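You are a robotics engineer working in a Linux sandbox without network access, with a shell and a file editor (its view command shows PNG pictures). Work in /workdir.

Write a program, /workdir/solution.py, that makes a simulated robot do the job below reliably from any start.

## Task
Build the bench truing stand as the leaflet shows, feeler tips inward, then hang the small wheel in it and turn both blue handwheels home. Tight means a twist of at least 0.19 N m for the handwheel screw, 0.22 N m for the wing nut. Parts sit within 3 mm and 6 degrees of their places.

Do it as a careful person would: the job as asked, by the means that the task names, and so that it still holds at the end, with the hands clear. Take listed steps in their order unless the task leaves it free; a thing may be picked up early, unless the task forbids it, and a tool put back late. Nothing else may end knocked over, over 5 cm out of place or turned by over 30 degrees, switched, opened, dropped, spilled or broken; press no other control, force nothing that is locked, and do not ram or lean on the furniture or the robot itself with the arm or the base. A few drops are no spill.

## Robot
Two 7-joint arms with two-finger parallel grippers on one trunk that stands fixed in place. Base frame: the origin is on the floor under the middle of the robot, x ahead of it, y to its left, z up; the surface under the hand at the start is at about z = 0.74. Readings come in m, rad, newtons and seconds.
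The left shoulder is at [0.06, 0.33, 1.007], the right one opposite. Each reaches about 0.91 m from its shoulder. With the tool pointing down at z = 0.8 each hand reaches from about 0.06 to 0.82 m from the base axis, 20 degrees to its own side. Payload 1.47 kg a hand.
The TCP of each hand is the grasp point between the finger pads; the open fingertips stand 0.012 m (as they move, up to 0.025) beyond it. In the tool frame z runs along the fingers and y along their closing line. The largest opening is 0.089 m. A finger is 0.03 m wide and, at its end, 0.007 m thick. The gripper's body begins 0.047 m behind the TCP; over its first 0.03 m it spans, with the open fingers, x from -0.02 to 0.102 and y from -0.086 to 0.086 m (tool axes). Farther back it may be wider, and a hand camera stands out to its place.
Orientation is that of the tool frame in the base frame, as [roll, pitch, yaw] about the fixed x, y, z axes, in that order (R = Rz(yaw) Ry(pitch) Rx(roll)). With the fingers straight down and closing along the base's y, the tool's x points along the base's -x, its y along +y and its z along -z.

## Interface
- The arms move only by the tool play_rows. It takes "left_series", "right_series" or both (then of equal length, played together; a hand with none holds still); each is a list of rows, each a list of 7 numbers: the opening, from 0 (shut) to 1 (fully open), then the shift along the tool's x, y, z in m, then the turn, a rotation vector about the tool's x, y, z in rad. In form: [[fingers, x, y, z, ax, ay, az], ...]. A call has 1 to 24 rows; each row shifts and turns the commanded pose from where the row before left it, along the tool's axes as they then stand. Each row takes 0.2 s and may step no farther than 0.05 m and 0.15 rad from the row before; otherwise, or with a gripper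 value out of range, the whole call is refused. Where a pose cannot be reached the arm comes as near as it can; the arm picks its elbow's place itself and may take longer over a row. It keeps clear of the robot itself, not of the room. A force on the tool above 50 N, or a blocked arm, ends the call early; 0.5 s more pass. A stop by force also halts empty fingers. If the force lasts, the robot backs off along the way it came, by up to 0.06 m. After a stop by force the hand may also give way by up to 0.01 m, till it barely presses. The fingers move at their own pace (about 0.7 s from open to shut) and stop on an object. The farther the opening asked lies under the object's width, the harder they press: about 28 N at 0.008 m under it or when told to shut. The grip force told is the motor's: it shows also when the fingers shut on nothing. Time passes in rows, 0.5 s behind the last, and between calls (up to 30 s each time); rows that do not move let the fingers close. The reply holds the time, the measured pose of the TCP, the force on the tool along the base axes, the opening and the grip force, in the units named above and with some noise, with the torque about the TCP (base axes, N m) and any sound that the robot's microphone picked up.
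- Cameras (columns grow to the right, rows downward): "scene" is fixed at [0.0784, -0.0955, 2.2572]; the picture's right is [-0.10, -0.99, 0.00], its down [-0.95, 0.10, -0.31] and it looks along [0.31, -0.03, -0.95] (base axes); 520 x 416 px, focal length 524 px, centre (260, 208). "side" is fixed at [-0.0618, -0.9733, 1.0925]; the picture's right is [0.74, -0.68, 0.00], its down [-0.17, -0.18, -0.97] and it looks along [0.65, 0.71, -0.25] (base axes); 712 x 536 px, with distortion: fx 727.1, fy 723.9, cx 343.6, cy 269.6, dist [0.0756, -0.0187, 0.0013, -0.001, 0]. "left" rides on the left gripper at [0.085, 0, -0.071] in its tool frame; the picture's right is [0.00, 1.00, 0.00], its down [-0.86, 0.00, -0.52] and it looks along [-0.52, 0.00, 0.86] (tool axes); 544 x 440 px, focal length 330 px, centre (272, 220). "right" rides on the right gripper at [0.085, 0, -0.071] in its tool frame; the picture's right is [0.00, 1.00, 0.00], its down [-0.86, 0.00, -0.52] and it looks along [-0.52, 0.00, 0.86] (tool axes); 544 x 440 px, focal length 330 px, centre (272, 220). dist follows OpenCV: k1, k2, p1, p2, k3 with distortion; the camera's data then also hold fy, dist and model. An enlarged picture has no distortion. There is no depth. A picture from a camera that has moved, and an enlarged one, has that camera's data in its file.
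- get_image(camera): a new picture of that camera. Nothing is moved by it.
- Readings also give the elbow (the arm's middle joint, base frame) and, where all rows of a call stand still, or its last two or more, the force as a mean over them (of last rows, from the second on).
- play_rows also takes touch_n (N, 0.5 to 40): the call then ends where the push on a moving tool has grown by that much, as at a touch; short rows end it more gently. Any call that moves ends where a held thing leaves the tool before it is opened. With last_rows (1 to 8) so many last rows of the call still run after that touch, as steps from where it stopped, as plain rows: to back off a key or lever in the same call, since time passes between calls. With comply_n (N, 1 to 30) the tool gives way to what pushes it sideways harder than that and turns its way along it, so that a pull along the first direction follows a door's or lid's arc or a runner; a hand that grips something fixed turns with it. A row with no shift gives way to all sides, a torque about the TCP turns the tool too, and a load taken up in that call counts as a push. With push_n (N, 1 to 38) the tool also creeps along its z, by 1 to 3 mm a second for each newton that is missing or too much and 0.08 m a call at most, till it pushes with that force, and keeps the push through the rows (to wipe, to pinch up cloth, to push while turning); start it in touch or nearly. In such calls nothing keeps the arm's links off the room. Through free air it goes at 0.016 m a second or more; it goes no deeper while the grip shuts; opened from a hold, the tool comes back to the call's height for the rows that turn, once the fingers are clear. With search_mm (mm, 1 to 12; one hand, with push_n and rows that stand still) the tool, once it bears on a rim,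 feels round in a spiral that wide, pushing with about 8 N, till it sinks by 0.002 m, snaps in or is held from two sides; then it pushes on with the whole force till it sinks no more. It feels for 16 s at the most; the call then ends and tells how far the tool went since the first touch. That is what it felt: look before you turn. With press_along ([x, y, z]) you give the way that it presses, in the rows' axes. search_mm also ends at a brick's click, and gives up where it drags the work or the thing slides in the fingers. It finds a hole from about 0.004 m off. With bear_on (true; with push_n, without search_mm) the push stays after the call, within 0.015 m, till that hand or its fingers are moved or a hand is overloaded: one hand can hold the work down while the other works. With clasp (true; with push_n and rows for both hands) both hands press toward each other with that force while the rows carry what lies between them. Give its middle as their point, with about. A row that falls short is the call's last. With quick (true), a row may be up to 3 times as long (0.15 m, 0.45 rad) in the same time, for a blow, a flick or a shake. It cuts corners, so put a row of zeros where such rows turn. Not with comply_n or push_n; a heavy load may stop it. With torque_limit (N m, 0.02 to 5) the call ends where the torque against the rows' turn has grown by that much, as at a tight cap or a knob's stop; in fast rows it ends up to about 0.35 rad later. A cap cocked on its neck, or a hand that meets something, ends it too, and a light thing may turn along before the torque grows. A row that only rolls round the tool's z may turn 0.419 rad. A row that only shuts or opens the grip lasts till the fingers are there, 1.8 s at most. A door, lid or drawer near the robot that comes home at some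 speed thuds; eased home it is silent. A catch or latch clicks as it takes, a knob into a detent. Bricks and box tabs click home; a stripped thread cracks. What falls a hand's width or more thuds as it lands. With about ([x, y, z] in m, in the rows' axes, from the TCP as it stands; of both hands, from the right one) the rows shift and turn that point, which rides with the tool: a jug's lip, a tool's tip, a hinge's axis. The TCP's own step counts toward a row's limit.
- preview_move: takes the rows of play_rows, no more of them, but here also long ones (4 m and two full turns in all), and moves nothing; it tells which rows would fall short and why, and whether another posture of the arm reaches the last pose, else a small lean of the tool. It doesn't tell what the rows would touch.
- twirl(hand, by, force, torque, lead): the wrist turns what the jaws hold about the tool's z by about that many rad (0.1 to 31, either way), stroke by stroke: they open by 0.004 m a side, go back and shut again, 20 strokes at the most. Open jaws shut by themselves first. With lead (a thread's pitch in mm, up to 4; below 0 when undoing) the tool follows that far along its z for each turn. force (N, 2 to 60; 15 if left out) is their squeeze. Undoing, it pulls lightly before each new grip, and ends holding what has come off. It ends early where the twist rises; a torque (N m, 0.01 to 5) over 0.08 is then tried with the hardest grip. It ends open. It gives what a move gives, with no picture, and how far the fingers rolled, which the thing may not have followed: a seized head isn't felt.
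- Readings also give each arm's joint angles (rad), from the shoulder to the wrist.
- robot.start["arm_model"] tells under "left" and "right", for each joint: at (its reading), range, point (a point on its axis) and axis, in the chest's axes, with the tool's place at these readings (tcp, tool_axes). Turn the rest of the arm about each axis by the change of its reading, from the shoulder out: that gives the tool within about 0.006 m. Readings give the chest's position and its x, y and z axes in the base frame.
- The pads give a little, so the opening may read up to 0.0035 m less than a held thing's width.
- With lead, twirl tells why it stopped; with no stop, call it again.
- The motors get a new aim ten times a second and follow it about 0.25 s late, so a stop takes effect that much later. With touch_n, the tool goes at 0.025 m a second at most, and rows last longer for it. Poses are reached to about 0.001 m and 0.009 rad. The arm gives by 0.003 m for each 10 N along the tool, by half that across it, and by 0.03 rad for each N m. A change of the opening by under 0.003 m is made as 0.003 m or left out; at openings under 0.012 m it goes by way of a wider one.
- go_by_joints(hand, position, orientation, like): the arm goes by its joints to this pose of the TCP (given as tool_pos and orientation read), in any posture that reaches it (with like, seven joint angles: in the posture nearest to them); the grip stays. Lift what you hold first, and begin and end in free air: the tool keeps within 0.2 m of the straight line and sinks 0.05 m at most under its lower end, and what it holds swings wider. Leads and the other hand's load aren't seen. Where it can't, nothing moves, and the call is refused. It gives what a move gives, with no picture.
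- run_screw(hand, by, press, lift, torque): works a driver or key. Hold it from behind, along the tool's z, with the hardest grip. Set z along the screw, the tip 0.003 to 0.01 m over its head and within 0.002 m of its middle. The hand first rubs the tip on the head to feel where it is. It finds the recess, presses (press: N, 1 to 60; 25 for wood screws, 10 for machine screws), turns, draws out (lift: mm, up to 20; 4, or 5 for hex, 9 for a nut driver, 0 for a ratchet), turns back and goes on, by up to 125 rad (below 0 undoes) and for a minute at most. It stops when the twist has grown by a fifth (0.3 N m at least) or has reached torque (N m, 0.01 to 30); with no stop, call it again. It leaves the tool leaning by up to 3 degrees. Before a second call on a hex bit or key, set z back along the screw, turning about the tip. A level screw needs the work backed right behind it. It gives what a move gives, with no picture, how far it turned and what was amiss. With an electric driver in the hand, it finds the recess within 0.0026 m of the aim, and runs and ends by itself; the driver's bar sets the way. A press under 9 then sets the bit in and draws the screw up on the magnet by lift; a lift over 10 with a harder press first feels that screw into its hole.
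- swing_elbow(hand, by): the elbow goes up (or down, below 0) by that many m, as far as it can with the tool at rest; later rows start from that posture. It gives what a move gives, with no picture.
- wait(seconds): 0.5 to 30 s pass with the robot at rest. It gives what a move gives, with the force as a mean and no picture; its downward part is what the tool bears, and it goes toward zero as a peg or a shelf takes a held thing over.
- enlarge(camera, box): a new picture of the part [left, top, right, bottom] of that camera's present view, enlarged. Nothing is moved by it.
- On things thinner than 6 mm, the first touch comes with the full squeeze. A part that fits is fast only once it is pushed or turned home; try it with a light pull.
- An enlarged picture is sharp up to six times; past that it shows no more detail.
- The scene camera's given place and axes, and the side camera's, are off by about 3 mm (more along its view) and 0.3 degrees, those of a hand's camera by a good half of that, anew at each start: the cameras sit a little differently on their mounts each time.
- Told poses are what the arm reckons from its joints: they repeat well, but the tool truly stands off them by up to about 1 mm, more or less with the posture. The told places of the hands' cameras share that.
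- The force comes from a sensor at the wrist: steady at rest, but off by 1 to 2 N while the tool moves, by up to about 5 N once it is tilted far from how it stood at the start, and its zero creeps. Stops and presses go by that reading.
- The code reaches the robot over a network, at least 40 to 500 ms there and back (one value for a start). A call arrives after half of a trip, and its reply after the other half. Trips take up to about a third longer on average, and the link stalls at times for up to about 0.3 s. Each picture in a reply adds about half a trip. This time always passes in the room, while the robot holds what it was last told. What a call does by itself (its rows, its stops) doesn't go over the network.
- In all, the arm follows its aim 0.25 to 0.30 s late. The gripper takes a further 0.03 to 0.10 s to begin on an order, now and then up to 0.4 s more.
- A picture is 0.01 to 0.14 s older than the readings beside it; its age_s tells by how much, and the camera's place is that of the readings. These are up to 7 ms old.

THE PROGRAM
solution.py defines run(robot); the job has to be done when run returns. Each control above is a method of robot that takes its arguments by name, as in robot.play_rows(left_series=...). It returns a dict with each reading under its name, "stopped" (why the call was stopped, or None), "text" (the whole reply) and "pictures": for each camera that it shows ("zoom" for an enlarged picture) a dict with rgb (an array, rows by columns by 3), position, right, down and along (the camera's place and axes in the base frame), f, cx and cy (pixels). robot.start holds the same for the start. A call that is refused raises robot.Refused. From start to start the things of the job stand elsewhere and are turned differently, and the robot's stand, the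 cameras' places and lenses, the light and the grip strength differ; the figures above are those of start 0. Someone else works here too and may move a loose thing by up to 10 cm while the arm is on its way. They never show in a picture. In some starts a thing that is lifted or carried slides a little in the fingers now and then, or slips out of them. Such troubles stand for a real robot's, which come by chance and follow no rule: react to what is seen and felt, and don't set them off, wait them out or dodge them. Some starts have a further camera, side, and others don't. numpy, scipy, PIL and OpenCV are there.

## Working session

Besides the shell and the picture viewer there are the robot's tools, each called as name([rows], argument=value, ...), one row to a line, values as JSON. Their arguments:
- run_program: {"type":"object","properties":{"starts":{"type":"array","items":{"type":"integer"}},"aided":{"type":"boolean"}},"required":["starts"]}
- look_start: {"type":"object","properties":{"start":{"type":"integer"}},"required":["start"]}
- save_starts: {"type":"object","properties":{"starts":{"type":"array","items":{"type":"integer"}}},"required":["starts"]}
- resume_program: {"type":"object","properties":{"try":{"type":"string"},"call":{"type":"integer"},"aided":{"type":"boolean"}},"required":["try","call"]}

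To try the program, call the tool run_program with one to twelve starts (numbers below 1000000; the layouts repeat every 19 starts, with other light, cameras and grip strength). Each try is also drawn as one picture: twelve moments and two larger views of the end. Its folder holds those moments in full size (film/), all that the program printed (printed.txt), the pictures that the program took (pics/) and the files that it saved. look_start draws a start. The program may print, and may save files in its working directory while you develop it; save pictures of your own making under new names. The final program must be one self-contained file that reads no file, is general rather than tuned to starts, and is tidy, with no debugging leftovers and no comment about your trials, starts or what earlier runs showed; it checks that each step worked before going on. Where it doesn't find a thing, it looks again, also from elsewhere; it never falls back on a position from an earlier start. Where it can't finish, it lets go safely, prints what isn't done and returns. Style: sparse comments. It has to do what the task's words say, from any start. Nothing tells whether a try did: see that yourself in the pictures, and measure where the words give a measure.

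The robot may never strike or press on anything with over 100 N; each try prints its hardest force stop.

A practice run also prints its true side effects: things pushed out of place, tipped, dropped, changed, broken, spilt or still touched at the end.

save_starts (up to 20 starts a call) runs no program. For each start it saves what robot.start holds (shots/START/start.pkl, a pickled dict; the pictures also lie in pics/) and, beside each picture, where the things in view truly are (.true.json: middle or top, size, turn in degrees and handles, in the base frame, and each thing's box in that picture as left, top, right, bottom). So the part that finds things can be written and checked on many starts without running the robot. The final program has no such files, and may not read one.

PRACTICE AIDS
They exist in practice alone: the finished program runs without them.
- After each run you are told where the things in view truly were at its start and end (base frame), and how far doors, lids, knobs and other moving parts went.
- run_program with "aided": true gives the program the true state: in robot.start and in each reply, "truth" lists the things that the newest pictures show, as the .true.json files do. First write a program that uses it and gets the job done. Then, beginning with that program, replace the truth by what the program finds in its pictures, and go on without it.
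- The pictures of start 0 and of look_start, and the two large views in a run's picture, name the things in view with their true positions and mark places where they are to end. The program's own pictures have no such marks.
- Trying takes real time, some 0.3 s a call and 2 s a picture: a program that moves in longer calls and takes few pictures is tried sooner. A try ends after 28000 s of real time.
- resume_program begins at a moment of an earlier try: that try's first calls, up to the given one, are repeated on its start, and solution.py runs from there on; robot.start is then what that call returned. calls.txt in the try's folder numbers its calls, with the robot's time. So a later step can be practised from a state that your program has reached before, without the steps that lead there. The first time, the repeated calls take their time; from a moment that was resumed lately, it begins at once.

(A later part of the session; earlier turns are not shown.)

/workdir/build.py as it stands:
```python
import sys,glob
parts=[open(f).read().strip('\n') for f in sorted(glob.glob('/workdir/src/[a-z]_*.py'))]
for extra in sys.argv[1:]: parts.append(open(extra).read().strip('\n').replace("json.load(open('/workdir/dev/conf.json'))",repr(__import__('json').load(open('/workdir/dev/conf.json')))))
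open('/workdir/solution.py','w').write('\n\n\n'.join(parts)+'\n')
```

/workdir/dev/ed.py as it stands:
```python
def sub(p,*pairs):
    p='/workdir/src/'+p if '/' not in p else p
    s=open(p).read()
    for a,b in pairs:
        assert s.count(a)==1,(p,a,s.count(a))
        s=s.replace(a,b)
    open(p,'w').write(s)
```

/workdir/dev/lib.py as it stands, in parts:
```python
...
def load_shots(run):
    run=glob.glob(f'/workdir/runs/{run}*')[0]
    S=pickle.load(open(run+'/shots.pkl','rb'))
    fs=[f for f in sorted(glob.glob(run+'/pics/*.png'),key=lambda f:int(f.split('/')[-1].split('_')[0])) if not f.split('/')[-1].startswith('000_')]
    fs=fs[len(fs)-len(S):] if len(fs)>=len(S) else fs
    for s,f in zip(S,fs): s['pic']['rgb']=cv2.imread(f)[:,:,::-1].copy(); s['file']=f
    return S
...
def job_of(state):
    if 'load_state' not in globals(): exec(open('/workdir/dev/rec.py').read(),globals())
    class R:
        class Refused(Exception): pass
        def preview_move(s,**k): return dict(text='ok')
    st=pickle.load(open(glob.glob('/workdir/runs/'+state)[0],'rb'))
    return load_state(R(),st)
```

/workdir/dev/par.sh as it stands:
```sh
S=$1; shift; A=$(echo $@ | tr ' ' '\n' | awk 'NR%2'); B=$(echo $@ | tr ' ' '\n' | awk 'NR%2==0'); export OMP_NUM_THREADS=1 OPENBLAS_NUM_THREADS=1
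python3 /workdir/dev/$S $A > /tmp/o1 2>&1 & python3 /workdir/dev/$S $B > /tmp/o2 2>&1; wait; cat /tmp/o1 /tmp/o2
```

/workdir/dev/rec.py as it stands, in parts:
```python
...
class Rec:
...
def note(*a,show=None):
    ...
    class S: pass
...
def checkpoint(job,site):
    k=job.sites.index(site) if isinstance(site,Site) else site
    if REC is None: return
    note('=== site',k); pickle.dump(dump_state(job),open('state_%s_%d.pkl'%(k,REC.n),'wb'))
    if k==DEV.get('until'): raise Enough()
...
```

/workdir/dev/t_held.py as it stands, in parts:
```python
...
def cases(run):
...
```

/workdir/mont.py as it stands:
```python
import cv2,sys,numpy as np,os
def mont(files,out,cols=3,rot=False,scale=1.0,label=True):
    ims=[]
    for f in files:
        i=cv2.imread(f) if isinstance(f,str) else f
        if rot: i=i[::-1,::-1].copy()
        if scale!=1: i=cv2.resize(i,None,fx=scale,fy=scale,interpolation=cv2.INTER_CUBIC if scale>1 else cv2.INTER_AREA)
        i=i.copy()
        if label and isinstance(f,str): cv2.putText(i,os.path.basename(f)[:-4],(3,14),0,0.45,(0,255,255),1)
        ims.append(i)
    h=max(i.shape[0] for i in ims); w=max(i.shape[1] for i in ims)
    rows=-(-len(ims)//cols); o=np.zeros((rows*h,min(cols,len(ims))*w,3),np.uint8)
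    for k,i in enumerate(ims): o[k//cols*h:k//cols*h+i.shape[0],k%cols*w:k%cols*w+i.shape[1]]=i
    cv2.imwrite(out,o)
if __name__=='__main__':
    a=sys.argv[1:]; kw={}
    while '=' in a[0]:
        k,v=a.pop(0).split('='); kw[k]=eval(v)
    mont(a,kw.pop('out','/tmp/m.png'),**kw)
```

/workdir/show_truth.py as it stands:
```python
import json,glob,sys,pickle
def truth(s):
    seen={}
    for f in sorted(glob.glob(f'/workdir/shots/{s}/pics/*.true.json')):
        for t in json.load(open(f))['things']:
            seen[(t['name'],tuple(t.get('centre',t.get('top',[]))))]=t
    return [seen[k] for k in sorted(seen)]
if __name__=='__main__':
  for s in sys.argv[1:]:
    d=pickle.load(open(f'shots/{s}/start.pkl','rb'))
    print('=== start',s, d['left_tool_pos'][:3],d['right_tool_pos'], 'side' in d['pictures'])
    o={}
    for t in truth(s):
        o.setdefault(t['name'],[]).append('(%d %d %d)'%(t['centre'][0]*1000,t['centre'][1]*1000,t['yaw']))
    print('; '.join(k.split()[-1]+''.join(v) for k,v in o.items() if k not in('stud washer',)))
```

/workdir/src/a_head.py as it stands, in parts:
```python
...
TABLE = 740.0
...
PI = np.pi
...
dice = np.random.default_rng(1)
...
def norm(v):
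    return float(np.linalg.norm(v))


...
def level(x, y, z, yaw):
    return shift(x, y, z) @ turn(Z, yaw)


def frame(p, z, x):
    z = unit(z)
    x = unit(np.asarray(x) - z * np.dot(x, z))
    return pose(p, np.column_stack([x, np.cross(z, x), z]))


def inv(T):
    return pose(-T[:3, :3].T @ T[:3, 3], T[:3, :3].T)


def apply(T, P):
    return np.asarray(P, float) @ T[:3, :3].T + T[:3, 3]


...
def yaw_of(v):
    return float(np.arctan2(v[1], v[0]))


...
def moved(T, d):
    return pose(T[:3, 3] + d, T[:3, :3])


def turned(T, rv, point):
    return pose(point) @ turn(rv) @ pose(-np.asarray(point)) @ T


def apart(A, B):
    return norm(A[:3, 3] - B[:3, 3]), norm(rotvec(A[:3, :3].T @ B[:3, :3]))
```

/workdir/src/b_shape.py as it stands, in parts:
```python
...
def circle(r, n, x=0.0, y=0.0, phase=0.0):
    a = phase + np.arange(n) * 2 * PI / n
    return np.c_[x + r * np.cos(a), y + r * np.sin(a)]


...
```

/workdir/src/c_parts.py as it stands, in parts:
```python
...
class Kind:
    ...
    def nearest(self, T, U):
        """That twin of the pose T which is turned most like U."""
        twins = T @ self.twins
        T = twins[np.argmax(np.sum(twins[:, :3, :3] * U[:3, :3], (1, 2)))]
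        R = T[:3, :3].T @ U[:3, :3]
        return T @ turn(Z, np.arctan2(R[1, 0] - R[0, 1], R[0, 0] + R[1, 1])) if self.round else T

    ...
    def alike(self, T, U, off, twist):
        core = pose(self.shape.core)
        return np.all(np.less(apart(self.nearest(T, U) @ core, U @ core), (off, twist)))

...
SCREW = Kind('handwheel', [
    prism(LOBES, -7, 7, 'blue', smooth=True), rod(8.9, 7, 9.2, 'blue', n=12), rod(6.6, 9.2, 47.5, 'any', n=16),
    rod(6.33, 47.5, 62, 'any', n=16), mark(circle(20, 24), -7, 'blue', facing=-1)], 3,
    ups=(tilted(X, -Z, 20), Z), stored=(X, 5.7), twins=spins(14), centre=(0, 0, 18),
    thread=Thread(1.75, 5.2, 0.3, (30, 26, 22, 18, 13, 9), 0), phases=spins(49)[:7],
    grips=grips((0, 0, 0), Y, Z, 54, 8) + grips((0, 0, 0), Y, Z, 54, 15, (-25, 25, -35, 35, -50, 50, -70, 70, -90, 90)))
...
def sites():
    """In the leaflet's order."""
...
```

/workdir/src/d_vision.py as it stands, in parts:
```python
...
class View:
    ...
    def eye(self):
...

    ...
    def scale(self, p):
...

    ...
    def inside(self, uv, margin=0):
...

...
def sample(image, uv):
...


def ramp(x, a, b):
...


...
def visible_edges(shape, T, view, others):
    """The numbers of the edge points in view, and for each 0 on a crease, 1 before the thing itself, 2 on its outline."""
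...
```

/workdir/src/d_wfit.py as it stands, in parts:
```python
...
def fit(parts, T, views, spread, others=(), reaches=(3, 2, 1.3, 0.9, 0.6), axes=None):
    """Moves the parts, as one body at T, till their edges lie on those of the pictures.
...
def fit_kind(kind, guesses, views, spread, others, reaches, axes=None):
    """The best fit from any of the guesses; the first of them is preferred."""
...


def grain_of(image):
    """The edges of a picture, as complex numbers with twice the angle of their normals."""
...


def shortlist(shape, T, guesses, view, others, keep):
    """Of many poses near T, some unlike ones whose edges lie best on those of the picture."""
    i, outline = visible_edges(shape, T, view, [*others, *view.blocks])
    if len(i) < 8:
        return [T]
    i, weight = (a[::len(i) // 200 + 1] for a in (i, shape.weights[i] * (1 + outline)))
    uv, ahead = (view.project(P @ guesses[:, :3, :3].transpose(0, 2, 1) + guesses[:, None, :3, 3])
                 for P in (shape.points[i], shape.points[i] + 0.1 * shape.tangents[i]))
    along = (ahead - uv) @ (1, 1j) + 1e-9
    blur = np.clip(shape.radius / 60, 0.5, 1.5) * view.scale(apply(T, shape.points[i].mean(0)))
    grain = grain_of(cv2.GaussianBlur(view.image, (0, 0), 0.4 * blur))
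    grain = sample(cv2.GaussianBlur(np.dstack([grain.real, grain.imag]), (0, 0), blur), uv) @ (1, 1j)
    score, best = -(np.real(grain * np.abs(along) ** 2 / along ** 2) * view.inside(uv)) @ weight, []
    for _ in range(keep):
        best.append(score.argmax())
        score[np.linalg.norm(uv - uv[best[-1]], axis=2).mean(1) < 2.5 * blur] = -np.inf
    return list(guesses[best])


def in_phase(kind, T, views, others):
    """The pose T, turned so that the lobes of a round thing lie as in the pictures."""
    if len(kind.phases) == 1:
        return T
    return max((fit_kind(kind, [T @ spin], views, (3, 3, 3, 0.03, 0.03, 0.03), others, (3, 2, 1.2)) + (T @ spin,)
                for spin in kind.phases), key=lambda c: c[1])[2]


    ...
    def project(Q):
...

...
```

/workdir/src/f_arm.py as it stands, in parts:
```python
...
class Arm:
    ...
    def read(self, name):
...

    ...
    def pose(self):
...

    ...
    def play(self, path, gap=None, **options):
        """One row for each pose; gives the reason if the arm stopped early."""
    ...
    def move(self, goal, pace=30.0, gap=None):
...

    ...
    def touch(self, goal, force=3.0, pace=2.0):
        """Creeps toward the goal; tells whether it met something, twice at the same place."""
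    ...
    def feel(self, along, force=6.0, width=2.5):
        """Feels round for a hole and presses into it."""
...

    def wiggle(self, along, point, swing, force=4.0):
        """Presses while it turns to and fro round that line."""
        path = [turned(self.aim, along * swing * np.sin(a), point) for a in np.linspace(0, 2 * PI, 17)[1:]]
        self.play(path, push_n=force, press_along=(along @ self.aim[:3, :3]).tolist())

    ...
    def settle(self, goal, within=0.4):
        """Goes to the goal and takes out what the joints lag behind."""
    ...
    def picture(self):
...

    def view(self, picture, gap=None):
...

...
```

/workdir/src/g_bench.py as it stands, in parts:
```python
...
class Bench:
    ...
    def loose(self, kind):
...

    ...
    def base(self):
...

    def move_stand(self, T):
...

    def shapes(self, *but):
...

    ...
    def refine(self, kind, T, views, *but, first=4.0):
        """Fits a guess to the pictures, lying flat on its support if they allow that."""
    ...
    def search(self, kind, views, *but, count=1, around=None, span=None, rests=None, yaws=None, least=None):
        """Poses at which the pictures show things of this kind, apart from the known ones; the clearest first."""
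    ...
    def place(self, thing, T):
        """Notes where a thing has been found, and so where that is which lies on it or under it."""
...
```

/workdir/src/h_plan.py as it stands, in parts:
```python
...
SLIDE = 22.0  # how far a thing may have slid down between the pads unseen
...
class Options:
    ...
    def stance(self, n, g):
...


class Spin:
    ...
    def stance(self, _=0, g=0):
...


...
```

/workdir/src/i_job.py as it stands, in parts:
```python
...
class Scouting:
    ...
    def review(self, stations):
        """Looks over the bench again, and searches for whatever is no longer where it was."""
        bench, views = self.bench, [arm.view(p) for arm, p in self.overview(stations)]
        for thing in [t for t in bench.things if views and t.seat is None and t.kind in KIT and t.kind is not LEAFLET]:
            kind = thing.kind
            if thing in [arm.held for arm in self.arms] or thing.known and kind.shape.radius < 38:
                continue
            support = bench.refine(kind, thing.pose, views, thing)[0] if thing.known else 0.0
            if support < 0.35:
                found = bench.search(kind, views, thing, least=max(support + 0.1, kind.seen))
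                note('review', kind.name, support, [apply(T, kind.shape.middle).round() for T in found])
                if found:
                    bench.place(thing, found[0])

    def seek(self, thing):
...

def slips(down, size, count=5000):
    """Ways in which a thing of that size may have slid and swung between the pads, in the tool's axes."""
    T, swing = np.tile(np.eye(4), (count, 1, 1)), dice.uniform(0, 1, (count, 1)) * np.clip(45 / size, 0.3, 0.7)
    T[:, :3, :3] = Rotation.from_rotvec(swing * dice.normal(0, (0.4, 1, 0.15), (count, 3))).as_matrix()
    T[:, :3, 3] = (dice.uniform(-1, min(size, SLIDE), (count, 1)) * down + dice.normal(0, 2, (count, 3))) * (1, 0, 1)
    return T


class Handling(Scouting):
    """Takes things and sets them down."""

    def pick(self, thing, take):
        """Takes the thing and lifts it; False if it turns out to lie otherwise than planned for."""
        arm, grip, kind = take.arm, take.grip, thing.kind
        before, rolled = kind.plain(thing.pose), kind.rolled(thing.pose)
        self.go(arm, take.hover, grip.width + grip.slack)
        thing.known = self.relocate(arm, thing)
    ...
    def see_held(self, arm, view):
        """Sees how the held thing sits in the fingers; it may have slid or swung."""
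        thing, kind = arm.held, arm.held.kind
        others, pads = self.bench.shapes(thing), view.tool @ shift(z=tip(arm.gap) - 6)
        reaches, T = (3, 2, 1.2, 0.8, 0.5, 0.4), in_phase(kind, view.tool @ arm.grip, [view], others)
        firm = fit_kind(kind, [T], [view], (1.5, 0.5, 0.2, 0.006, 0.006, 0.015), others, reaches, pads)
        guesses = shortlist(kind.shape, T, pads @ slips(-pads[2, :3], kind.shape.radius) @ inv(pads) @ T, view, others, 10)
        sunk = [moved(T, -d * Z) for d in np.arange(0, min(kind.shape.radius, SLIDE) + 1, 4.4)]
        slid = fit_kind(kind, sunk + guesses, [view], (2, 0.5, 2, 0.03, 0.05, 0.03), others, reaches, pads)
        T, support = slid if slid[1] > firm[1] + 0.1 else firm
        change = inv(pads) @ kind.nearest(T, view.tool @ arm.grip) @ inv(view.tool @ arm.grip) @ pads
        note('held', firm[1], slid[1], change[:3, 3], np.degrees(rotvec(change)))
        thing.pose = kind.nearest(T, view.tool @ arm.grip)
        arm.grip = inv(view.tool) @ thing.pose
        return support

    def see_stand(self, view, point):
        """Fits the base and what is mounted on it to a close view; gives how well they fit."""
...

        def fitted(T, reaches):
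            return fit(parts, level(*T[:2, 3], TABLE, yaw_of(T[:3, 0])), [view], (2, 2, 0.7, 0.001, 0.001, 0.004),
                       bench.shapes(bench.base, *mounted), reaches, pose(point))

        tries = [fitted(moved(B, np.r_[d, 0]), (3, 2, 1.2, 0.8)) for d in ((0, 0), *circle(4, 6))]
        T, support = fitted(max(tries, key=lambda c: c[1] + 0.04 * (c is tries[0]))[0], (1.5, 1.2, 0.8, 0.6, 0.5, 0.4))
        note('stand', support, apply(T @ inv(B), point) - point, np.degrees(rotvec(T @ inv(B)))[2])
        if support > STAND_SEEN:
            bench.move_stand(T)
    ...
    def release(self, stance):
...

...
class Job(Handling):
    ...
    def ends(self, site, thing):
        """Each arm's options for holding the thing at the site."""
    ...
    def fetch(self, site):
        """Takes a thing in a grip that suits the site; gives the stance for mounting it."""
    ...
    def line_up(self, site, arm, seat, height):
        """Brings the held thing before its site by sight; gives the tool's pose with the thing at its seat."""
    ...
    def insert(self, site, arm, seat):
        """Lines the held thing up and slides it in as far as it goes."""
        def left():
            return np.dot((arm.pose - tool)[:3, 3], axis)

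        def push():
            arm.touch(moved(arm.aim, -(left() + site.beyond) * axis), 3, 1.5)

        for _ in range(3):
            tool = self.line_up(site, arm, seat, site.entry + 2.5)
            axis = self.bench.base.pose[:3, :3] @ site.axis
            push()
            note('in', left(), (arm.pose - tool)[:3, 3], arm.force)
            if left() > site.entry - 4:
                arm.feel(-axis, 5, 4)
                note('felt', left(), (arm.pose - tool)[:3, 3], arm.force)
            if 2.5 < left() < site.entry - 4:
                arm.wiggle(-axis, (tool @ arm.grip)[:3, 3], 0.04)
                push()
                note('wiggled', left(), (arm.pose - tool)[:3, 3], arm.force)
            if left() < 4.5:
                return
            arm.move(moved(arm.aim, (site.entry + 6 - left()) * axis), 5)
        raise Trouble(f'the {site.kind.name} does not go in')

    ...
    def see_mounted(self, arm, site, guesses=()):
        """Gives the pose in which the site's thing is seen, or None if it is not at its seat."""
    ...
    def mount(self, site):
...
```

```bash
cd /workdir; cat > /tmp/h.py <<'E'
import glob,re,collections
import numpy as np
D=collections.defaultdict(list)
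for f in sorted(glob.glob('runs/02[578]*/log.txt')+glob.glob('runs/031*/log.txt')):
    k=None
    for l in open(f):
        m=re.search(r'\] plan (.*?) (left|right) (\d+)',l)
        if m: k=m.group(1)
        m=re.search(r'\] (in|felt|wiggled) (\S+)',l)
        if m: D[k].append((' ' if m.group(1)=='in' else m.group(1)[0])+'%.0f'%float(m.group(2)))
for k,w in D.items(): print(k,''.join(w))
E
python3 /tmp/h.py; cat dev/x8.py | head -30; ls runs/031_start39/state*| tr '\n' ' '; python3 show_truth.py 1 | head -30
```

```text
upright  -1 1 22f13w4 19f1 -1 -1 -1 -2 -2 -1 1 19f0 22f25 20f2w2 18f-0 -1 -2 20f1 -0 -0 19f-0 -0 -0 -0 23f5w5 6w5 1 -0 0 18f1 0 1 0 -1 0 -0 18f0 21f24 22f25 22f24 0 -0 19f1 24f30 24f31 25f31 5w5 5w5 5w5 -0 5w5 0 0
gauge bar  2w1 0 -2 2w1 19f0 19f-1 0 0 19f-0 10w0 0 19f-0 19f2 0 0 11w1 10w4 18f-0
washer  6f-3 7f-3 -0 5w1 6f-0 1 -1 -2 -1 -2 -2 -1 4w3 4w4 3w3 4w3 -1 1 5w-2 7f-3 -2 -2 -1 -1 6f-1 -1 5w2 -1 -1 -1 0 -1 -1 -2 -1 -1 -1 7f-2 -1 -1 -1 -0 -0 -1 -0 -2 -2 -1 0 -2 -2 -2
feeler  -1 2w2 1 2w2 2w2 3w3 3w3 1 1 0 1 0 0 1 0 0 1
wheel  1 2w2 2w2 2w2 6w2 3w2 11w10 4w4 4w4 2w3 3w3 11w11 3w3 1 1 7w7 4w4
handwheel  1 1 27f1 -2 25f-1 -0 26f-1 30f29 30f29
import pickle
S={s['n']:s for s in pickle.load(open('/workdir/runs/031_start41/shots.pkl','rb'))}
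arm=job.arms[0]; job.arms[1].parked=True; th=min(job.bench.all(UPRIGHT),key=lambda t:norm(t.middle-arm.pose[:3,3]))
arm.aim=arm.pose; arm.opening=30.6; th.pose=moved(th.pose,(0.8,0.4,30)); arm.take(th)
rd=S[28]['rd']; goal=pose(1000*np.array(rd['left_tool_pos'])+arm.bias,Rotation.from_euler('xyz',rd['left_orientation']).as_matrix())
def see(tag):
    v=arm.look(); note(tag,arm.pose[:3,3],arm.gap,show=(v,[(UPRIGHT.shape,v.tool@arm.grip)]))
see('a')
hop=arm.hop
def rows(T,q):
    arm.play(list(arm.chain.forward(np.linspace(arm.joints,q,int(np.abs(q-arm.joints).max()/0.06)+2))[0][1:])); see('r')
def hops(T,q):
    hop(T,q); see('h')
arm.hop=rows if DEV['mode']=='rows' else hops
arm.travel(goal,job.obstacles(arm))
runs/031_start39/state_0_14.pkl runs/031_start39/state_10_466.pkl runs/031_start39/state_11_518.pkl runs/031_start39/state_12_541.pkl runs/031_start39/state_13_598.pkl runs/031_start39/state_1_35.pkl runs/031_start39/state_2_56.pkl runs/031_start39/state_3_84.pkl runs/031_start39/state_4_112.pkl runs/031_start39/state_5_132.pkl runs/031_start39/state_6_157.pkl runs/031_start39/state_7_251.pkl runs/031_start39/state_8_343.pkl runs/031_start39/state_9_437.pkl runs/031_start39/state_trouble_631.pkl === start 1 [0.3768, 0.1065, 1.0861] [0.3803, -0.2634, 1.1231] True
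bar(286 -393 171); screw(294 349 -18)(305 -211 -161); leaflet(597 90 -90); feeler(396 -371 -3)(399 -315 -3); wheel(516 465 175); base(369 45 -91); upright(430 -244 3)(482 346 -3); nut(603 -419 50)(640 -356 138)(651 -202 145)
```

```bash
cd /workdir; cat > dev/x10.py <<'E'
if not job.sites[7].done:
    for k in (0,1,6,7):
        checkpoint(job,k); job.mount(job.sites[k])
checkpoint(job,'pre')
for k in (12,13):
    site=job.sites[k]; stance=job.fetch(site); arm=stance.arm; bench=job.bench
    seat=SCREW.nearest(inv(bench.base.pose)@stance.tool@inv(stance.grip.pose),inv(bench.base.pose)@stance.tool@arm.grip)
    checkpoint(job,'held%d'%k)
    for n,(dz,dx) in enumerate([(0,0),(1.5,0),(-1.5,0),(0,1.5),(0,-1.5),(2,2)]):
        tool=job.line_up(site,arm,seat,site.entry+2.5); axis=bench.base.pose[:3,:3]@site.axis; F=frame((0,0,0),axis,Z)[:3,:3]
        arm.settle(moved(arm.aim,F@(dz,dx,0)),0.3); arm.play([arm.aim]*3); idle=arm.force
        rel=lambda:((arm.pose-tool)[:3,3]@F).round(1)
        arm.touch(moved(arm.aim,-32*axis),3,1.5); note('TRY',dz,dx,rel())
        if rel()[2]>15:
          if n%2 or k==12:
            for i in range(10):
                f=(arm.force-idle)@F
                step=np.r_[np.clip(0.15*f[:2],-0.6,0.6)*(i>0),-np.clip(0.2*(8-f[2]),-0.5,1.2)]
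                g=moved(arm.aim,F@step); st=arm.play([g]*4); note('  step',rel(),((arm.force-idle)@F).round(1))
                if rel()[2]<22: break
          else:
            try: arm.play([arm.aim]*8,push_n=8,comply_n=2,press_along=(-axis@arm.aim[:3,:3]).tolist()); note('  comply',rel(),((arm.force-idle)@F).round(1))
            except Trouble as e: note(e)
          if 3<rel()[2]<23: arm.touch(moved(arm.aim,-(rel()[2]+1.5)*axis),3,1.5)
        arm.play([arm.aim]*3); note('END',rel(),((arm.force-idle)@F).round(1))
        if n<5: arm.move(moved(arm.aim,(36-rel()[2])*axis),5)
    job.release(stance); th=bench.loose(SCREW); th=min(th,key=lambda t:norm(t.middle-arm.pose[:3,3])); site.thing=th; th.seat=seat
    job.see_mounted(arm,site); checkpoint(job,'in%d'%k)
E
echo '{"state":"031_start39/state_0_14.pkl","script":"x10.py"}' > dev/conf.json; python3 build.py dev/rec.py
```

```text
(no output)
```

resume_program(try="031_start39", call=14, aided=true)

```text
start 39: the program ran to its end; ended at 739 s after 401 calls; force stops 0; side effects: none; picture: runs/035_start39/film.png
truly, at the start (base frame, m): stand base middle [0.369, 0.045, 0.762], turned -91.0 degrees; stand upright middle [0.43, -0.244, 0.823], turned 3.0 degrees; stand upright middle [0.482, 0.346, 0.823], turned -3.0 degrees; stud washer middle [0.572, -0.325, 0.759], turned -93.0 degrees; stud washer middle [0.517, -0.322, 0.759], turned -93.0 degrees; stud washer middle [0.462, -0.319, 0.759], turned -93.0 degrees; gauge bar middle [0.286, -0.393, 0.751], turned 171.0 degrees; rim feeler middle [0.396, -0.371, 0.785], turned -3.0 degrees; rim feeler middle [0.399, -0.315, 0.785], turned -3.0 degrees; small spoked wheel middle [0.516, 0.465, 0.858], turned 175.0 degrees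; wing nut middle [0.651, -0.202, 0.748], turned 145.0 degrees; wing nut middle [0.64, -0.356, 0.748], turned 138.0 degrees; wing nut middle [0.603, -0.419, 0.748], turned 50.0 degrees; handwheel screw middle [0.305, -0.211, 0.773], turned -161.0 degrees; handwheel screw middle [0.294, 0.349, 0.773], turned -18.0 degrees; wing nut board middle [0.486, -0.348, 0.754], turned -93.0 degrees
truly, at the end (base frame, m): stand base middle [0.371, 0.059, 0.762], turned -90.0 degrees; stand upright middle [0.431, -0.05, 0.849], turned 92.0 degrees; stand upright middle [0.431, 0.169, 0.849], turned -82.0 degrees; stud washer middle [0.572, -0.325, 0.759], turned -93.0 degrees; stud washer middle [0.517, -0.322, 0.759], turned -93.0 degrees; stud washer middle [0.462, -0.319, 0.759], turned -93.0 degrees; gauge bar middle [0.286, -0.393, 0.751], turned 171.0 degrees; rim feeler middle [0.396, -0.371, 0.785], turned -3.0 degrees; rim feeler middle [0.399, -0.315, 0.785], turned -3.0 degrees; small spoked wheel middle [0.516, 0.465, 0.858], turned 175.0 degrees; wing nut middle [0.43, 0.21, 0.783], turned -85.0 degrees; wing nut middle [0.432, -0.09, 0.783], turned 178.0 degrees; wing nut middle [0.603, -0.419, 0.748], turned 50.0 degrees; handwheel screw middle [0.305, -0.211, 0.773], turned -161.0 degrees; handwheel screw middle [0.294, 0.346, 0.773], turned 155.0 degrees; screw cradle middle [0.297, 0.354, 0.758], turned 64.0 degrees
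FAILED <run_path>.Trouble: the handwheel cannot be lined up with its place
```

```bash
cd /workdir; cat lg; ./lg 035:39 14 130 170 | head -30; ./lg 035:39 225 401 260
```

```text
#!/usr/bin/env python3
# lg RUN [from to] [width]
import sys,glob,re
a=sys.argv[1:]; f=glob.glob('/workdir/runs/'+a[0].replace(':','_start')+('' if ':' in a[0] else '*')+'/log.txt')[0]
lo,hi=(int(a[1]),int(a[2])) if len(a)>2 else (0,1e9); w=int(a[3]) if len(a)>3 else 150; n=0; last=None; seen=set()
for l in open(f):
    m=re.match(r'\[(\d+) (\d+)s\] *(.*)',l)
    if m: n=int(m[1]); t=m[3]
    elif l.startswith('    ') or not l.strip(' ~^\n'): continue
    else: t=l.strip()
    t=re.sub(r" *\{'stops so far.*",'',t).strip()
    if t in('reply play_rows','reply go_by_joints','reply get_image') or t.endswith('): touch') or t.startswith(('File ','elbow')) or (n,t[:40]) in seen: continue
    seen.add((n,t[:40]))
    if not lo<=n<=hi or 'get_image' in t or 'torque grew' in t or t.startswith('stroke') and 'ALL' not in a: continue
    t=re.sub(r'(\d\.\d)\d+(?=[ \]])',r'\1',t) if 0 else t
    t=re.sub(r'\[[^\[\]]*\]',lambda x:'('+' '.join('%g'%round(float(v),1) if re.match(r'^-?[\d.]+(e.*)?$',v) else v for v in x[0][1:-1].replace(',',' ').split())+')',t).replace('reply play_rows stopped in ','').replace('it sank and bears again, or is held from two sides','sank')[:w]
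    print(('' if n==last else '\n%d '%n)+t,end='; '); last=n
print()

14 resumed 17.20 17.20; === site 0; plan upright left 1 True; 
18 relocate upright 0.65 (0.8 -0.4 -0) 0.15 ERR (0.4 -0.8 -0.1); 
27 gripped upright 40.80 (0.2 -0.8 -0.7) (0.5 -0.3 -0.1); 
31 held 0.45 0.45 (-0 -0.1 0) (0.3 0.3 0.2); stand 0.54 (1 -0.6 0.6) 0.08; aim (1.5 -0.5 0.5) ERR (1.6 0.3 -0) B (1.1 -1 1.6); 
33 held 0.46 0.45 (-0.1 0 0) (0 0 -0.1); stand 0.65 (-0.3 -0 0.7) -0.01; aim (-0.2 0 0.2) ERR (0.8 0 0.4) B (0.8 -1 1.7); 
39 in -0.31 (-0.1 0 -0.3) (-0.1 0.2 -2.7); 
42 stand 0.73 (0.3 0.3 0.4) -0.05; mounted 0.20 0.10 (-0.2 0.4 -1.3) 0.37 ERR (0.1 0.8 -1.3); === site 1; plan upright right 4 True; 
47 relocate upright 0.63 (-0.1 -0.9 0) 0.43 ERR (0.3 -0.5 -0.2); 
53 gripped upright 40.80 (-0.5 -0.6 -0.3) (0.9 -0.1 0.6); 
57 held 0.44 0.44 (-0.3 0.1 0.1) (-0.1 0 -0); stand 0.57 (-0.5 2 0) -0.07; aim (-0.2 2 -0.2) ERR (-0.2 0.6 -0.4) B (0.7 1.4 1); 
59 held 0.39 0.41 (-0.1 -0 0.1) (-0.1 0.1 0.1); stand 0.58 (0.3 -0.2 0.1) 0.05; aim (0.3 -0.3 0.1) ERR (-0.3 0.6 -0.2) B (0.8 1.1 1.1); 
65 in -0.16 (-0.6 -0.4 -0.2) (-0.2 -0.6 -2.6); 
68 stand 0.76 (0.1 0.2 0.3) -0.01; mounted 0.29 0.82 (-0.5 -0.5 -0.8) 0.39 ERR (-0 0.7 -0.5); === site 6; plan wing nut right 19 False; 
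72 relocate wing nut 0.40 (-0.6 -0.1 -0) 1.42 ERR (3.5 1.7 -0.2); 
80 floor (0 -0.5 -2.4) (-0.1 0 0.4); 
81 gripped wing nut 39.60 (0.3 -0.3 -1.4) (0 -1 2.2); 
87 held 0.67 0.67 (0.1 0.2 0.1) (-0.1 0.1 0.8); 
91 set down True (2.8 2.9 2.9 3) (0.1 -0 -1.7) (0.8 0.4 2) ERR (-1.5 1 -2.3); 
94 relocate wing nut 0.11 (0.5 -0.6 0) 1.26 ERR (-0.9 2 0.1); searched 0.33 (2 -3.5 0) ERR (0.6 -0.8 0.1); plan wing nut left 0 True; 
101 relocate wing nut 0.49 (-0.1 0.6 0) 0.39 ERR (0.5 -0.2 0.1); 
107 gripped wing nut 4.10 (-0.2 -0.2 0.6) (0.3 -0.2 0.1); 
113 held 0.18 0.17 (-0.4 0.1 -0) (0 -0 0.1); stand 0.49 (-0.1 -1.6 0.1) 0.16; aim (-0.4 -1.3 -0.2) ERR (0.4 0.7 0.2) B (1.3 -0.4 1.1); 
115 held 0.22 0.22 (-0 -0.1 -0) (0 -0 -0.1); stand 0.41 (0.5 -0.5 -0.2) -0.14; aim (0.5 -0.4 -0.4) ERR (0.8 0.2 -0.2) B (1.4 -0.7 0.7); 
122 started (0.3 -0.9 -3.3) (-0.8 -1.8 4.7) 0.04; 

231 started (0.5 -0.5 -3.3) (0.3 0.5 2.7) 0.02; 
286 === site pre; plan handwheel left 16 True; 
292 relocate handwheel 0.66 (-0.5 0.3 0.4) 1.33 ERR (9.8 3.9 -2); 
295 gripped handwheel 53.60 (0.1 0.1 0.3) (0.2 0.2 0.1); 
296 === site held12; 
299 held 0.59 0.60 (-0.5 0.1 -0.3) (0.2 0.2 0.5); stand 0.37 (1.6 -0.2 -0.2) -0.21; aim (1.4 0.3 -0.1) ERR (1.3 -0 -1.1) B (0.9 -0.4 0.8); 
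309 TRY 0 0 (0.2 -0.1 -0.2); 
310 END (0.2 -0.1 -0.2) (-1.7 0.4 0.7); 
313 held 0.63 0.63 (0.2 -0 -0.2) (0.2 0.1 0.5); stand 0.34 (-0.2 0.5 -0) -0.03; aim (-0.3 0.3 0.1) ERR (1.6 0.2 -0.4) B (0.6 0.2 1); 
325 TRY 1.50 0 (0.4 0.3 -0.3); 
326 END (0.4 0.2 -0.3) (-1.7 0.3 0.7); 
329 held 0.18 0.59 (-5.9 -0.1 3) (-0.2 1.8 -0.6); stand 0.15 (-4 -0.1 0.1) -0.02; 
340 review gauge bar 0.00 (); aim (0.3 7 0.3) ERR (126.7 -319.1 -170.5) B (-1.4 -13.8 1); 
345 held 0.57 0.60 (-0.4 0.1 0.2) (-0 -0.1 -0); stand 0.16 (-4.4 -0.4 0.1) -0.09; 
355 review gauge bar 0.00 (); aim (-0.1 0.4 0) ERR (126.5 -302.7 -173.5) B (-1.4 -13.8 1); 
360 held 0.33 0.59 (-0.2 -0.1 0.3) (0.1 -0.4 0.2); stand 0.16 (0.7 7.4 -0.9) 0.70; 
370 review gauge bar 0.00 (); aim (0 0.2 0.3) ERR (126.1 -301.7 -173.4) B (-1.4 -13.8 1); 
375 held 0.57 0.56 (0.2 0.1 -0) (-0 -0.1 -0); stand 0.16 (0.3 6.3 -0.9) 0.81; 
385 review gauge bar 0.00 (); aim (-0.1 -0.2 0.1) ERR (126.5 -303.1 -174.4) B (-1.4 -13.8 1); 
390 held 0.54 0.55 (0.5 -0.1 0.1) (-0.1 -0.1 -0.2); stand 0.15 (0.3 7.2 -0.3) 0.75; 
399 review gauge bar 0.00 (); aim (0.1 -0.5 0.3) ERR (126.6 -296.7 -177.9) B (-1.4 -13.8 1); Traceback (most recent call last):; <run_path>.Trouble: the handwheel cannot be lined up with its place; 
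```

```bash
cd /workdir; python3 - <<'E'
import sys; sys.path.insert(0,'dev')
from ed import sub
s=open('src/d_wfit.py').read(); a=s.index('def shortlist'); b=s.index('def in_phase')
s=s[:a]+'''def shortlist(parts, T, guesses, view, others, blur, keep):
    """Of many poses near T, some unlike ones in which the parts' edges lie best on those of the picture."""
    rows = []
    for k, (shape, at) in enumerate(parts):
        rest = [(s, T @ offset) for s, offset in parts[:k] + parts[k + 1:]]
        i, outline = visible_edges(shape, T @ at, view, [*others, *rest, *view.blocks])
        rows += list(np.c_[apply(at, shape.points[i]), shape.tangents[i] @ at[:3, :3].T, shape.weights[i] * (1 + outline)])
    if len(rows) < 8:
        return []
    P, tangents, weight = np.split(np.array(rows[::len(rows) // 250 + 1]), (3, 6), 1)
    uv, ahead = (view.project(Q @ guesses[:, :3, :3].transpose(0, 2, 1) + guesses[:, None, :3, 3])
                 for Q in (P, P + 0.1 * tangents))
    along, blur = (ahead - uv) @ (1, 1j) + 1e-9, blur * view.scale(apply(T, P.mean(0)))
    grain = grain_of(cv2.GaussianBlur(view.image, (0, 0), 0.4 * blur))
    grain = sample(cv2.GaussianBlur(np.dstack([grain.real, grain.imag]), (0, 0), blur), uv) @ (1, 1j)
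    score, best = -(np.real(grain * np.abs(along) ** 2 / along ** 2) * view.inside(uv)) @ weight[:, 0], []
    for _ in range(keep):
        best.append(score.argmax())
        score[np.linalg.norm(uv - uv[best[-1]], axis=2).mean(1) < 2.5 * blur] = -np.inf
    return list(guesses[best])


'''+s[b:]
open('src/d_wfit.py','w').write(s)
sub('a_head.py',("def apart(A, B):",'''def scatter(shifts, turns, count=4000):
    """Random motions, small and large, with at most these spreads along and about the axes."""
    T, size = np.tile(np.eye(4), (count, 1, 1)), dice.uniform(0, 1, (2, count, 1))
    T[:, :3, :3] = Rotation.from_rotvec(size[0] * dice.normal(0, turns, (count, 3))).as_matrix()
    T[:, :3, 3] = size[1] * dice.normal(0, shifts, (count, 3))
    return T


def apart(A, B):'''))
s=open('src/i_job.py').read(); a=s.index('def slips('); b=s.index('class Handling'); open('src/i_job.py','w').write(s[:a]+s[b:])
sub('i_job.py',
("""        guesses = shortlist(kind.shape, T, pads @ slips(-pads[2, :3], kind.shape.radius) @ inv(pads) @ T, view, others, 10)
        sunk = [moved(T, -d * Z) for d in np.arange(0, min(kind.shape.radius, SLIDE) + 1, 4.4)]
        slid = fit_kind(kind, sunk + guesses, [view], (2, 0.5, 2, 0.03, 0.05, 0.03), others, reaches, pads)
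""","""        radius = kind.shape.radius
        slips = scatter((4, 0, 4), np.clip(45 / radius, 0.3, 0.7) * np.array((0.4, 1, 0.15)))
        slips[:, :3, 3] -= dice.uniform(0, min(radius, SLIDE), (len(slips), 1)) * pads[2, :3] * (1, 0, 1)
        guesses = [moved(T, -d * Z) for d in np.arange(0, min(radius, SLIDE) + 1, 4.4)]
        guesses += shortlist([(kind.shape, np.eye(4))], T, pads @ slips @ inv(pads) @ T, view, others,
                             np.clip(radius / 60, 0.5, 1.5), 10)
        slid = fit_kind(kind, guesses, [view], (2, 0.5, 2, 0.03, 0.05, 0.03), others, reaches, pads)
"""),
("""
        def fitted(T, reaches):
            return fit(parts, level(*T[:2, 3], TABLE, yaw_of(T[:3, 0])), [view], (2, 2, 0.7, 0.001, 0.001, 0.004),
                       bench.shapes(bench.base, *mounted), reaches, pose(point))

        tries = [fitted(moved(B, np.r_[d, 0]), (3, 2, 1.2, 0.8)) for d in ((0, 0), *circle(4, 6))]
        T, support = fitted(max(tries, key=lambda c: c[1] + 0.04 * (c is tries[0]))[0], (1.5, 1.2, 0.8, 0.6, 0.5, 0.4))
""","""        others = bench.shapes(bench.base, *mounted)

        def fitted(T, reaches):
            return fit(parts, level(*T[:2, 3], TABLE, yaw_of(T[:3, 0])), [view], (2, 2, 0.7, 0.001, 0.001, 0.004),
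                       others, reaches, pose(point))

        shoved = pose(point) @ scatter((20, 20, 0), (0, 0, 0.08)) @ pose(-point) @ B
        tries = [fitted(T, (3, 2, 1.2, 0.8)) for T in (B, *shortlist(parts, B, shoved, view, others, 1.0, 6))]
        T = max(tries, key=lambda c: c[1] - 0.07 * ramp(norm(apply(c[0] @ inv(B), point) - point), 1, 8))[0]
        T, support = fitted(T, (1.5, 1.2, 0.8, 0.6, 0.5, 0.4))
"""),
("""            support = bench.refine(kind, thing.pose, views, thing)[0] if thing.known else 0.0
            if support < 0.35:
                found = bench.search(kind, views, thing, least=max(support + 0.1, kind.seen))
                note('review', kind.name, support, [apply(T, kind.shape.middle).round() for T in found])
                if found:
                    bench.place(thing, found[0])
""","""            support, T = bench.refine(kind, thing.pose, views, thing) if thing.known else (0.0, None)
            found = bench.search(kind, views, thing, least=max(support + 0.08, kind.seen))
            found += [T] * bool(support > kind.seen and not kind.alike(T, thing.pose, 3, 0.03))
            note('review', kind.name, support, [apply(T, kind.shape.middle).round() for T in found])
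            if found:
                bench.place(thing, found[0])
"""),
("""            if left() > site.entry - 4:
                arm.feel(-axis, 5, 4)
""","""            if left() > site.entry - 4 and site.kind is SCREW:
                arm.probe(-axis)
                push()
                note('probed', left(), (arm.pose - tool)[:3, 3], arm.force)
            elif left() > site.entry - 4:
                arm.feel(-axis, 5, 4)
"""))
sub('f_arm.py',("    def wiggle(",'''    def probe(self, along):
        """Taps round about with the held thing till it slips into its hole."""
        start, across = moved(self.pose, -3 * along), frame(along, along, Z)[:3, :2]
        for offset in np.vstack([circle(1.2, 3, phase=PI), circle(1.5, 3), circle(3, 8)]):
            self.move(moved(self.pose, along * (along @ (start - self.pose)[:3, 3])), 5)
            self.settle(moved(start, across @ offset))
            self.touch(moved(self.aim, 10 * along), 4, 1.5)
            if along @ (self.pose - start)[:3, 3] > 7:
                return

    def wiggle('''))
E
cat > dev/t_stand.py <<'E'
from lib import *
import re,lib
exec(open('/workdir/dev/rec.py').read(),globals())
for run in sys.argv[1:]:
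    d=glob.glob('/workdir/runs/'+run)[0]; S={s['n']:s for s in load_shots(run)}; sts=sorted((int(f.split('_')[-1][:-4]),f) for f in glob.glob(d+'/state_*pkl')); R=[]
    for l in open(d+'/log.txt'):
        m=re.search(r'\[(\d+) .*\] stand ([\d.]+) (.*)',l)
        if m:
            n=int(m.group(1)); job=job_of([f for c,f in sts if c<=n][-1][14:]); s=S[n]; arm=job.arms[s['cam']=='right']; arm.readings.update(s['rd']); view=arm.view(s['pic'])
            site=[x for x in job.sites if not x.done][0] if run<'035' else job.sites[12]
            if run>'035' and n<296: continue
            [setattr(t,'known',False) for t in job.bench.loose(site.kind)]
            point=apply(job.bench.base.pose@site.seat,site.focus); out=[]; lib.note=lambda *a,**k:out.append(a); B0=job.bench.base.pose
            t0=time.time(); job.see_stand(view,point); t0=time.time()-t0; B1=job.bench.base.pose
            job.bench.move_stand(turned(moved(B0,np.r_[dice.normal(0,9,2),0]),Z*dice.normal(0,0.03),B0[:3,3])); sh=norm(apply(job.bench.base.pose@inv(B1),point)-point); job.see_stand(view,point); e=norm(apply(job.bench.base.pose@inv(B1),point)-point)
            R.append(e)
            if e>1 or norm(out[0][2])>3.5 or out[0][1]<0.33: print(run[-2:],n,site.kind.name[:4],'old',m.group(2),'new %.2f'%out[0][1],out[0][2].round(1),'| shoved %.0f -> %.2f err %.1f'%(sh,out[1][1],e),'%.1fs'%t0,flush=True)
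    print(run,len(R))
E
bash dev/par.sh t_stand.py 035_start39 028_start34 031_start45 031_start39
```

```text
39 299 hand old 0.37 new 0.29 [ 1.6 -0.2 -0.3] | shoved 13 -> 0.29 err 0.0 1.7s
39 313 hand old 0.34 new 0.28 [ 1.2  0.5 -0. ] | shoved 20 -> 0.28 err 0.3 1.6s
39 329 hand old 0.15 new 0.31 [ 1.  15.6 -0.1] | shoved 19 -> 0.28 err 0.2 1.5s
39 345 hand old 0.16 new 0.25 [ 1.1 16.5 -0.1] | shoved 28 -> 0.26 err 0.1 1.4s
39 360 hand old 0.16 new 0.31 [ 1.  16.2 -0.3] | shoved 21 -> 0.31 err 0.1 1.5s
39 375 hand old 0.16 new 0.28 [ 1.1 15.9 -0.3] | shoved 24 -> 0.28 err 0.1 1.3s
39 390 hand old 0.15 new 0.28 [ 1.3 16.  -0.4] | shoved 8 -> 0.28 err 0.0 1.5s
035_start39 7
45 25 upri old 0.51 new 0.20 [ 0.8 -0.8 -0.2] | shoved 12 -> 0.19 err 12.3 0.8s
45 66 upri old 0.66 new 0.24 [-0.6  1.9  0.4] | shoved 17 -> 0.24 err 16.9 0.7s
45 94 gaug old 0.51 new 0.11 [ 0.6 -0.7 -0.2] | shoved 11 -> 0.06 err 10.7 1.0s
45 131 wash old 0.44 new 0.56 [-0.1 -0.  -0.7] | shoved 4 -> 0.56 err 1.2 1.0s
45 165 wash old 0.64 new 0.52 [-0.8  0.9 -0.2] | shoved 21 -> 0.44 err 1.3 1.2s
45 671 hand old 0.59 new 0.48 [ 0.  -0.1 -0.8] | shoved 22 -> 0.39 err 1.8 1.4s
45 693 hand old 0.44 new 0.28 [-1.1 -1.1 -0.1] | shoved 28 -> 0.27 err 0.3 1.9s
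45 735 hand old 0.43 new 0.27 [ 0.1 -0.5 -0.4] | shoved 7 -> 0.26 err 0.7 1.9s
031_start45 31
34 47 upri old 0.51 new 0.23 [ 0.4 -0.2  0.1] | shoved 15 -> 0.06 err 14.8 1.0s
34 77 upri old 0.57 new 0.23 [-0.9  0.1 -0.1] | shoved 3 -> 0.22 err 3.0 0.9s
34 103 gaug old 0.49 new 0.11 [ 0.6 -0.9  0.1] | shoved 13 -> 0.02 err 12.5 0.9s
34 169 wash old 0.46 new 0.51 [-0.1  0.  -0.5] | shoved 16 -> 0.52 err 4.2 1.3s
34 276 wing old 0.33 new 0.33 [ 0.5  1.4 -0.6] | shoved 6 -> 0.33 err 0.0 1.0s
34 624 whee old 0.58 new 0.38 [ 1.   3.3 -1. ] | shoved 16 -> 0.37 err 0.0 2.8s
34 712 hand old 0.54 new 0.42 [-0.1 -2.8 -0.3] | shoved 11 -> 0.39 err 1.7 2.2s
028_start34 25
39 29 upri old 0.64 new 0.21 [ 1.1 -0.6  0.7] | shoved 8 -> 0.21 err 8.2 0.8s
39 47 upri old 0.54 new 0.24 [-0.1  1.6 -0.3] | shoved 20 -> 0.22 err 20.4 0.9s
39 103 wash old 0.39 new 0.33 [ 1.1 -1.4 -0.9] | shoved 24 -> 0.32 err 0.2 1.1s
39 127 wash old 0.52 new 0.38 [-1.2  0.4 -0.6] | shoved 26 -> 0.04 err 26.3 1.0s
39 132 wash old 0.42 new 0.55 [-0.1 -0.  -1. ] | shoved 11 -> 0.55 err 2.2 1.2s
39 532 whee old 0.52 new 0.32 [-0.5 -0.3 -1.3] | shoved 26 -> 0.33 err 0.1 1.6s
39 615 hand old 0.49 new 0.30 [-0.2 -1.4 -0.3] | shoved 15 -> 0.31 err 0.0 2.3s
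031_start39 25
```

```bash
cd /workdir; cat > dev/t_stand.py <<'E'
from t_held import *
import lib
for run in sys.argv[1:]:
    R=[]; L={int(m[1]):m[2] for m in (re.search(r'\[(\d+) .*\] stand ([\d.]+) (.*)',l) for l in open(glob.glob('/workdir/runs/'+run)[0]+'/log.txt')) if m}
    for n,job,arm,view,m in cases(run):
        if n not in L: continue
        site=[x for x in job.sites if not x.done][0]; out=[]; lib.note=lambda *a,**k:out.append(a); job.see_held(arm,view); arm.held.known=True; out.clear()
        point=apply(arm.held.pose,site.focus); B0=job.bench.base.pose
        job.see_stand(view,point); B1=job.bench.base.pose
        job.bench.move_stand(turned(moved(B0,np.r_[dice.normal(0,9,2),0]),Z*dice.normal(0,0.03),B0[:3,3])); sh=norm(apply(job.bench.base.pose@inv(B1),point)-point); job.see_stand(view,point); e=norm(apply(job.bench.base.pose@inv(B1),point)-point)
        R.append(e)
        if e>1 or norm(out[0][2])>3.5 or out[0][1]<0.33 or out[0][1]<float(L[n])-0.06: print(run[-2:],n,site.kind.name[:4],'old',L[n],'new %.2f'%out[0][1],out[0][2].round(1),'| shoved %.0f -> %.2f err %.1f'%(sh,out[1][1],e),flush=True)
    print(run,len(R))
E
nohup bash dev/par.sh t_stand.py 028_start34 031_start45 031_start39 028_start38 > /tmp/stand.txt 2>&1 &
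cat > dev/x10.py <<'E'
site=job.sites[12]; arm=job.arms[0]; bench=job.bench
seat=SCREW.nearest(site.seat,inv(bench.base.pose)@job.ends(site,arm.held)[0].stance(0,16).tool@arm.grip)
for n,(dz,dx) in enumerate([(1.5,0),(-1.5,0),(0,1.5),(0,-1.5),(2.5,0),(-2.5,0),(0,2.5),(0,-2.5)]):
    if n%4==0: tool=job.line_up(site,arm,seat,site.entry+2.5)
    axis=bench.base.pose[:3,:3]@site.axis; F=frame((0,0,0),axis,Z)[:3,:3]
    arm.settle(moved(tool,F@(dz,dx,31)),0.3); arm.play([arm.aim]*3); idle=arm.force
    rel=lambda:((arm.pose-tool)[:3,3]@F).round(1)
    arm.touch(moved(arm.aim,-15*axis),3,1.5); note('TRY',dz,dx,rel(),((arm.force-idle)@F).round(1))
    if rel()[2]>22:
        g=moved(arm.aim,-1.2*axis); arm.play([g]*4); note('  press',rel(),((arm.force-idle)@F).round(1))
        if rel()[2]>22: arm.probe(-axis); note('  probed',rel())
    arm.touch(moved(arm.aim,(34-rel()[2])*axis),5,3); note('out',rel())
E
echo '{"state":"035_start39/state_held12_296.pkl","script":"x10.py"}' > dev/conf.json; python3 build.py dev/rec.py
```

```text
(no output)
```

resume_program(try="035_start39", call=296)

```text
start 39: the program ran to its end; ended at 839 s after 282 calls; force stops 0; side effects: ts screw2 is still touched; picture: runs/036_start39/film.png
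truly, at the start (base frame, m): stand base middle [0.369, 0.045, 0.762], turned -91.0 degrees; stand upright middle [0.43, -0.244, 0.823], turned 3.0 degrees; stand upright middle [0.482, 0.346, 0.823], turned -3.0 degrees; stud washer middle [0.572, -0.325, 0.759], turned -93.0 degrees; stud washer middle [0.517, -0.322, 0.759], turned -93.0 degrees; stud washer middle [0.462, -0.319, 0.759], turned -93.0 degrees; gauge bar middle [0.286, -0.393, 0.751], turned 171.0 degrees; rim feeler middle [0.396, -0.371, 0.785], turned -3.0 degrees; rim feeler middle [0.399, -0.315, 0.785], turned -3.0 degrees; small spoked wheel middle [0.516, 0.465, 0.858], turned 175.0 degrees; wing nut middle [0.651, -0.202, 0.748], turned 145.0 degrees; wing nut middle [0.64, -0.356, 0.748], turned 138.0 degrees; wing nut middle [0.603, -0.419, 0.748], turned 50.0 degrees; handwheel screw middle [0.305, -0.211, 0.773], turned -161.0 degrees; handwheel screw middle [0.294, 0.349, 0.773], turned -18.0 degrees; wing nut board middle [0.486, -0.348, 0.754], turned -93.0 degrees
truly, at the end (base frame, m): stand base middle [0.369, 0.045, 0.762], turned -91.0 degrees; stand upright middle [0.427, -0.066, 0.849], turned 91.0 degrees; stand upright middle [0.432, 0.152, 0.849], turned -85.0 degrees; stud washer middle [0.572, -0.325, 0.759], turned -93.0 degrees; stud washer middle [0.517, -0.322, 0.759], turned -93.0 degrees; stud washer middle [0.462, -0.319, 0.759], turned -93.0 degrees; gauge bar middle [0.286, -0.393, 0.751], turned 171.0 degrees; rim feeler middle [0.396, -0.371, 0.785], turned -3.0 degrees; rim feeler middle [0.399, -0.315, 0.785], turned -3.0 degrees; small spoked wheel middle [0.516, 0.465, 0.858], turned 175.0 degrees; wing nut middle [0.426, -0.107, 0.783], turned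 177.0 degrees; wing nut middle [0.603, -0.419, 0.748], turned 50.0 degrees; handwheel screw middle [0.305, -0.211, 0.773], turned -161.0 degrees; handwheel screw middle [0.43, 0.172, 0.916], turned 55.0 degrees; leaflet middle [0.597, 0.09, 0.873], turned -90.0 degrees; screw cradle middle [0.297, 0.355, 0.758], turned 64.0 degrees
```

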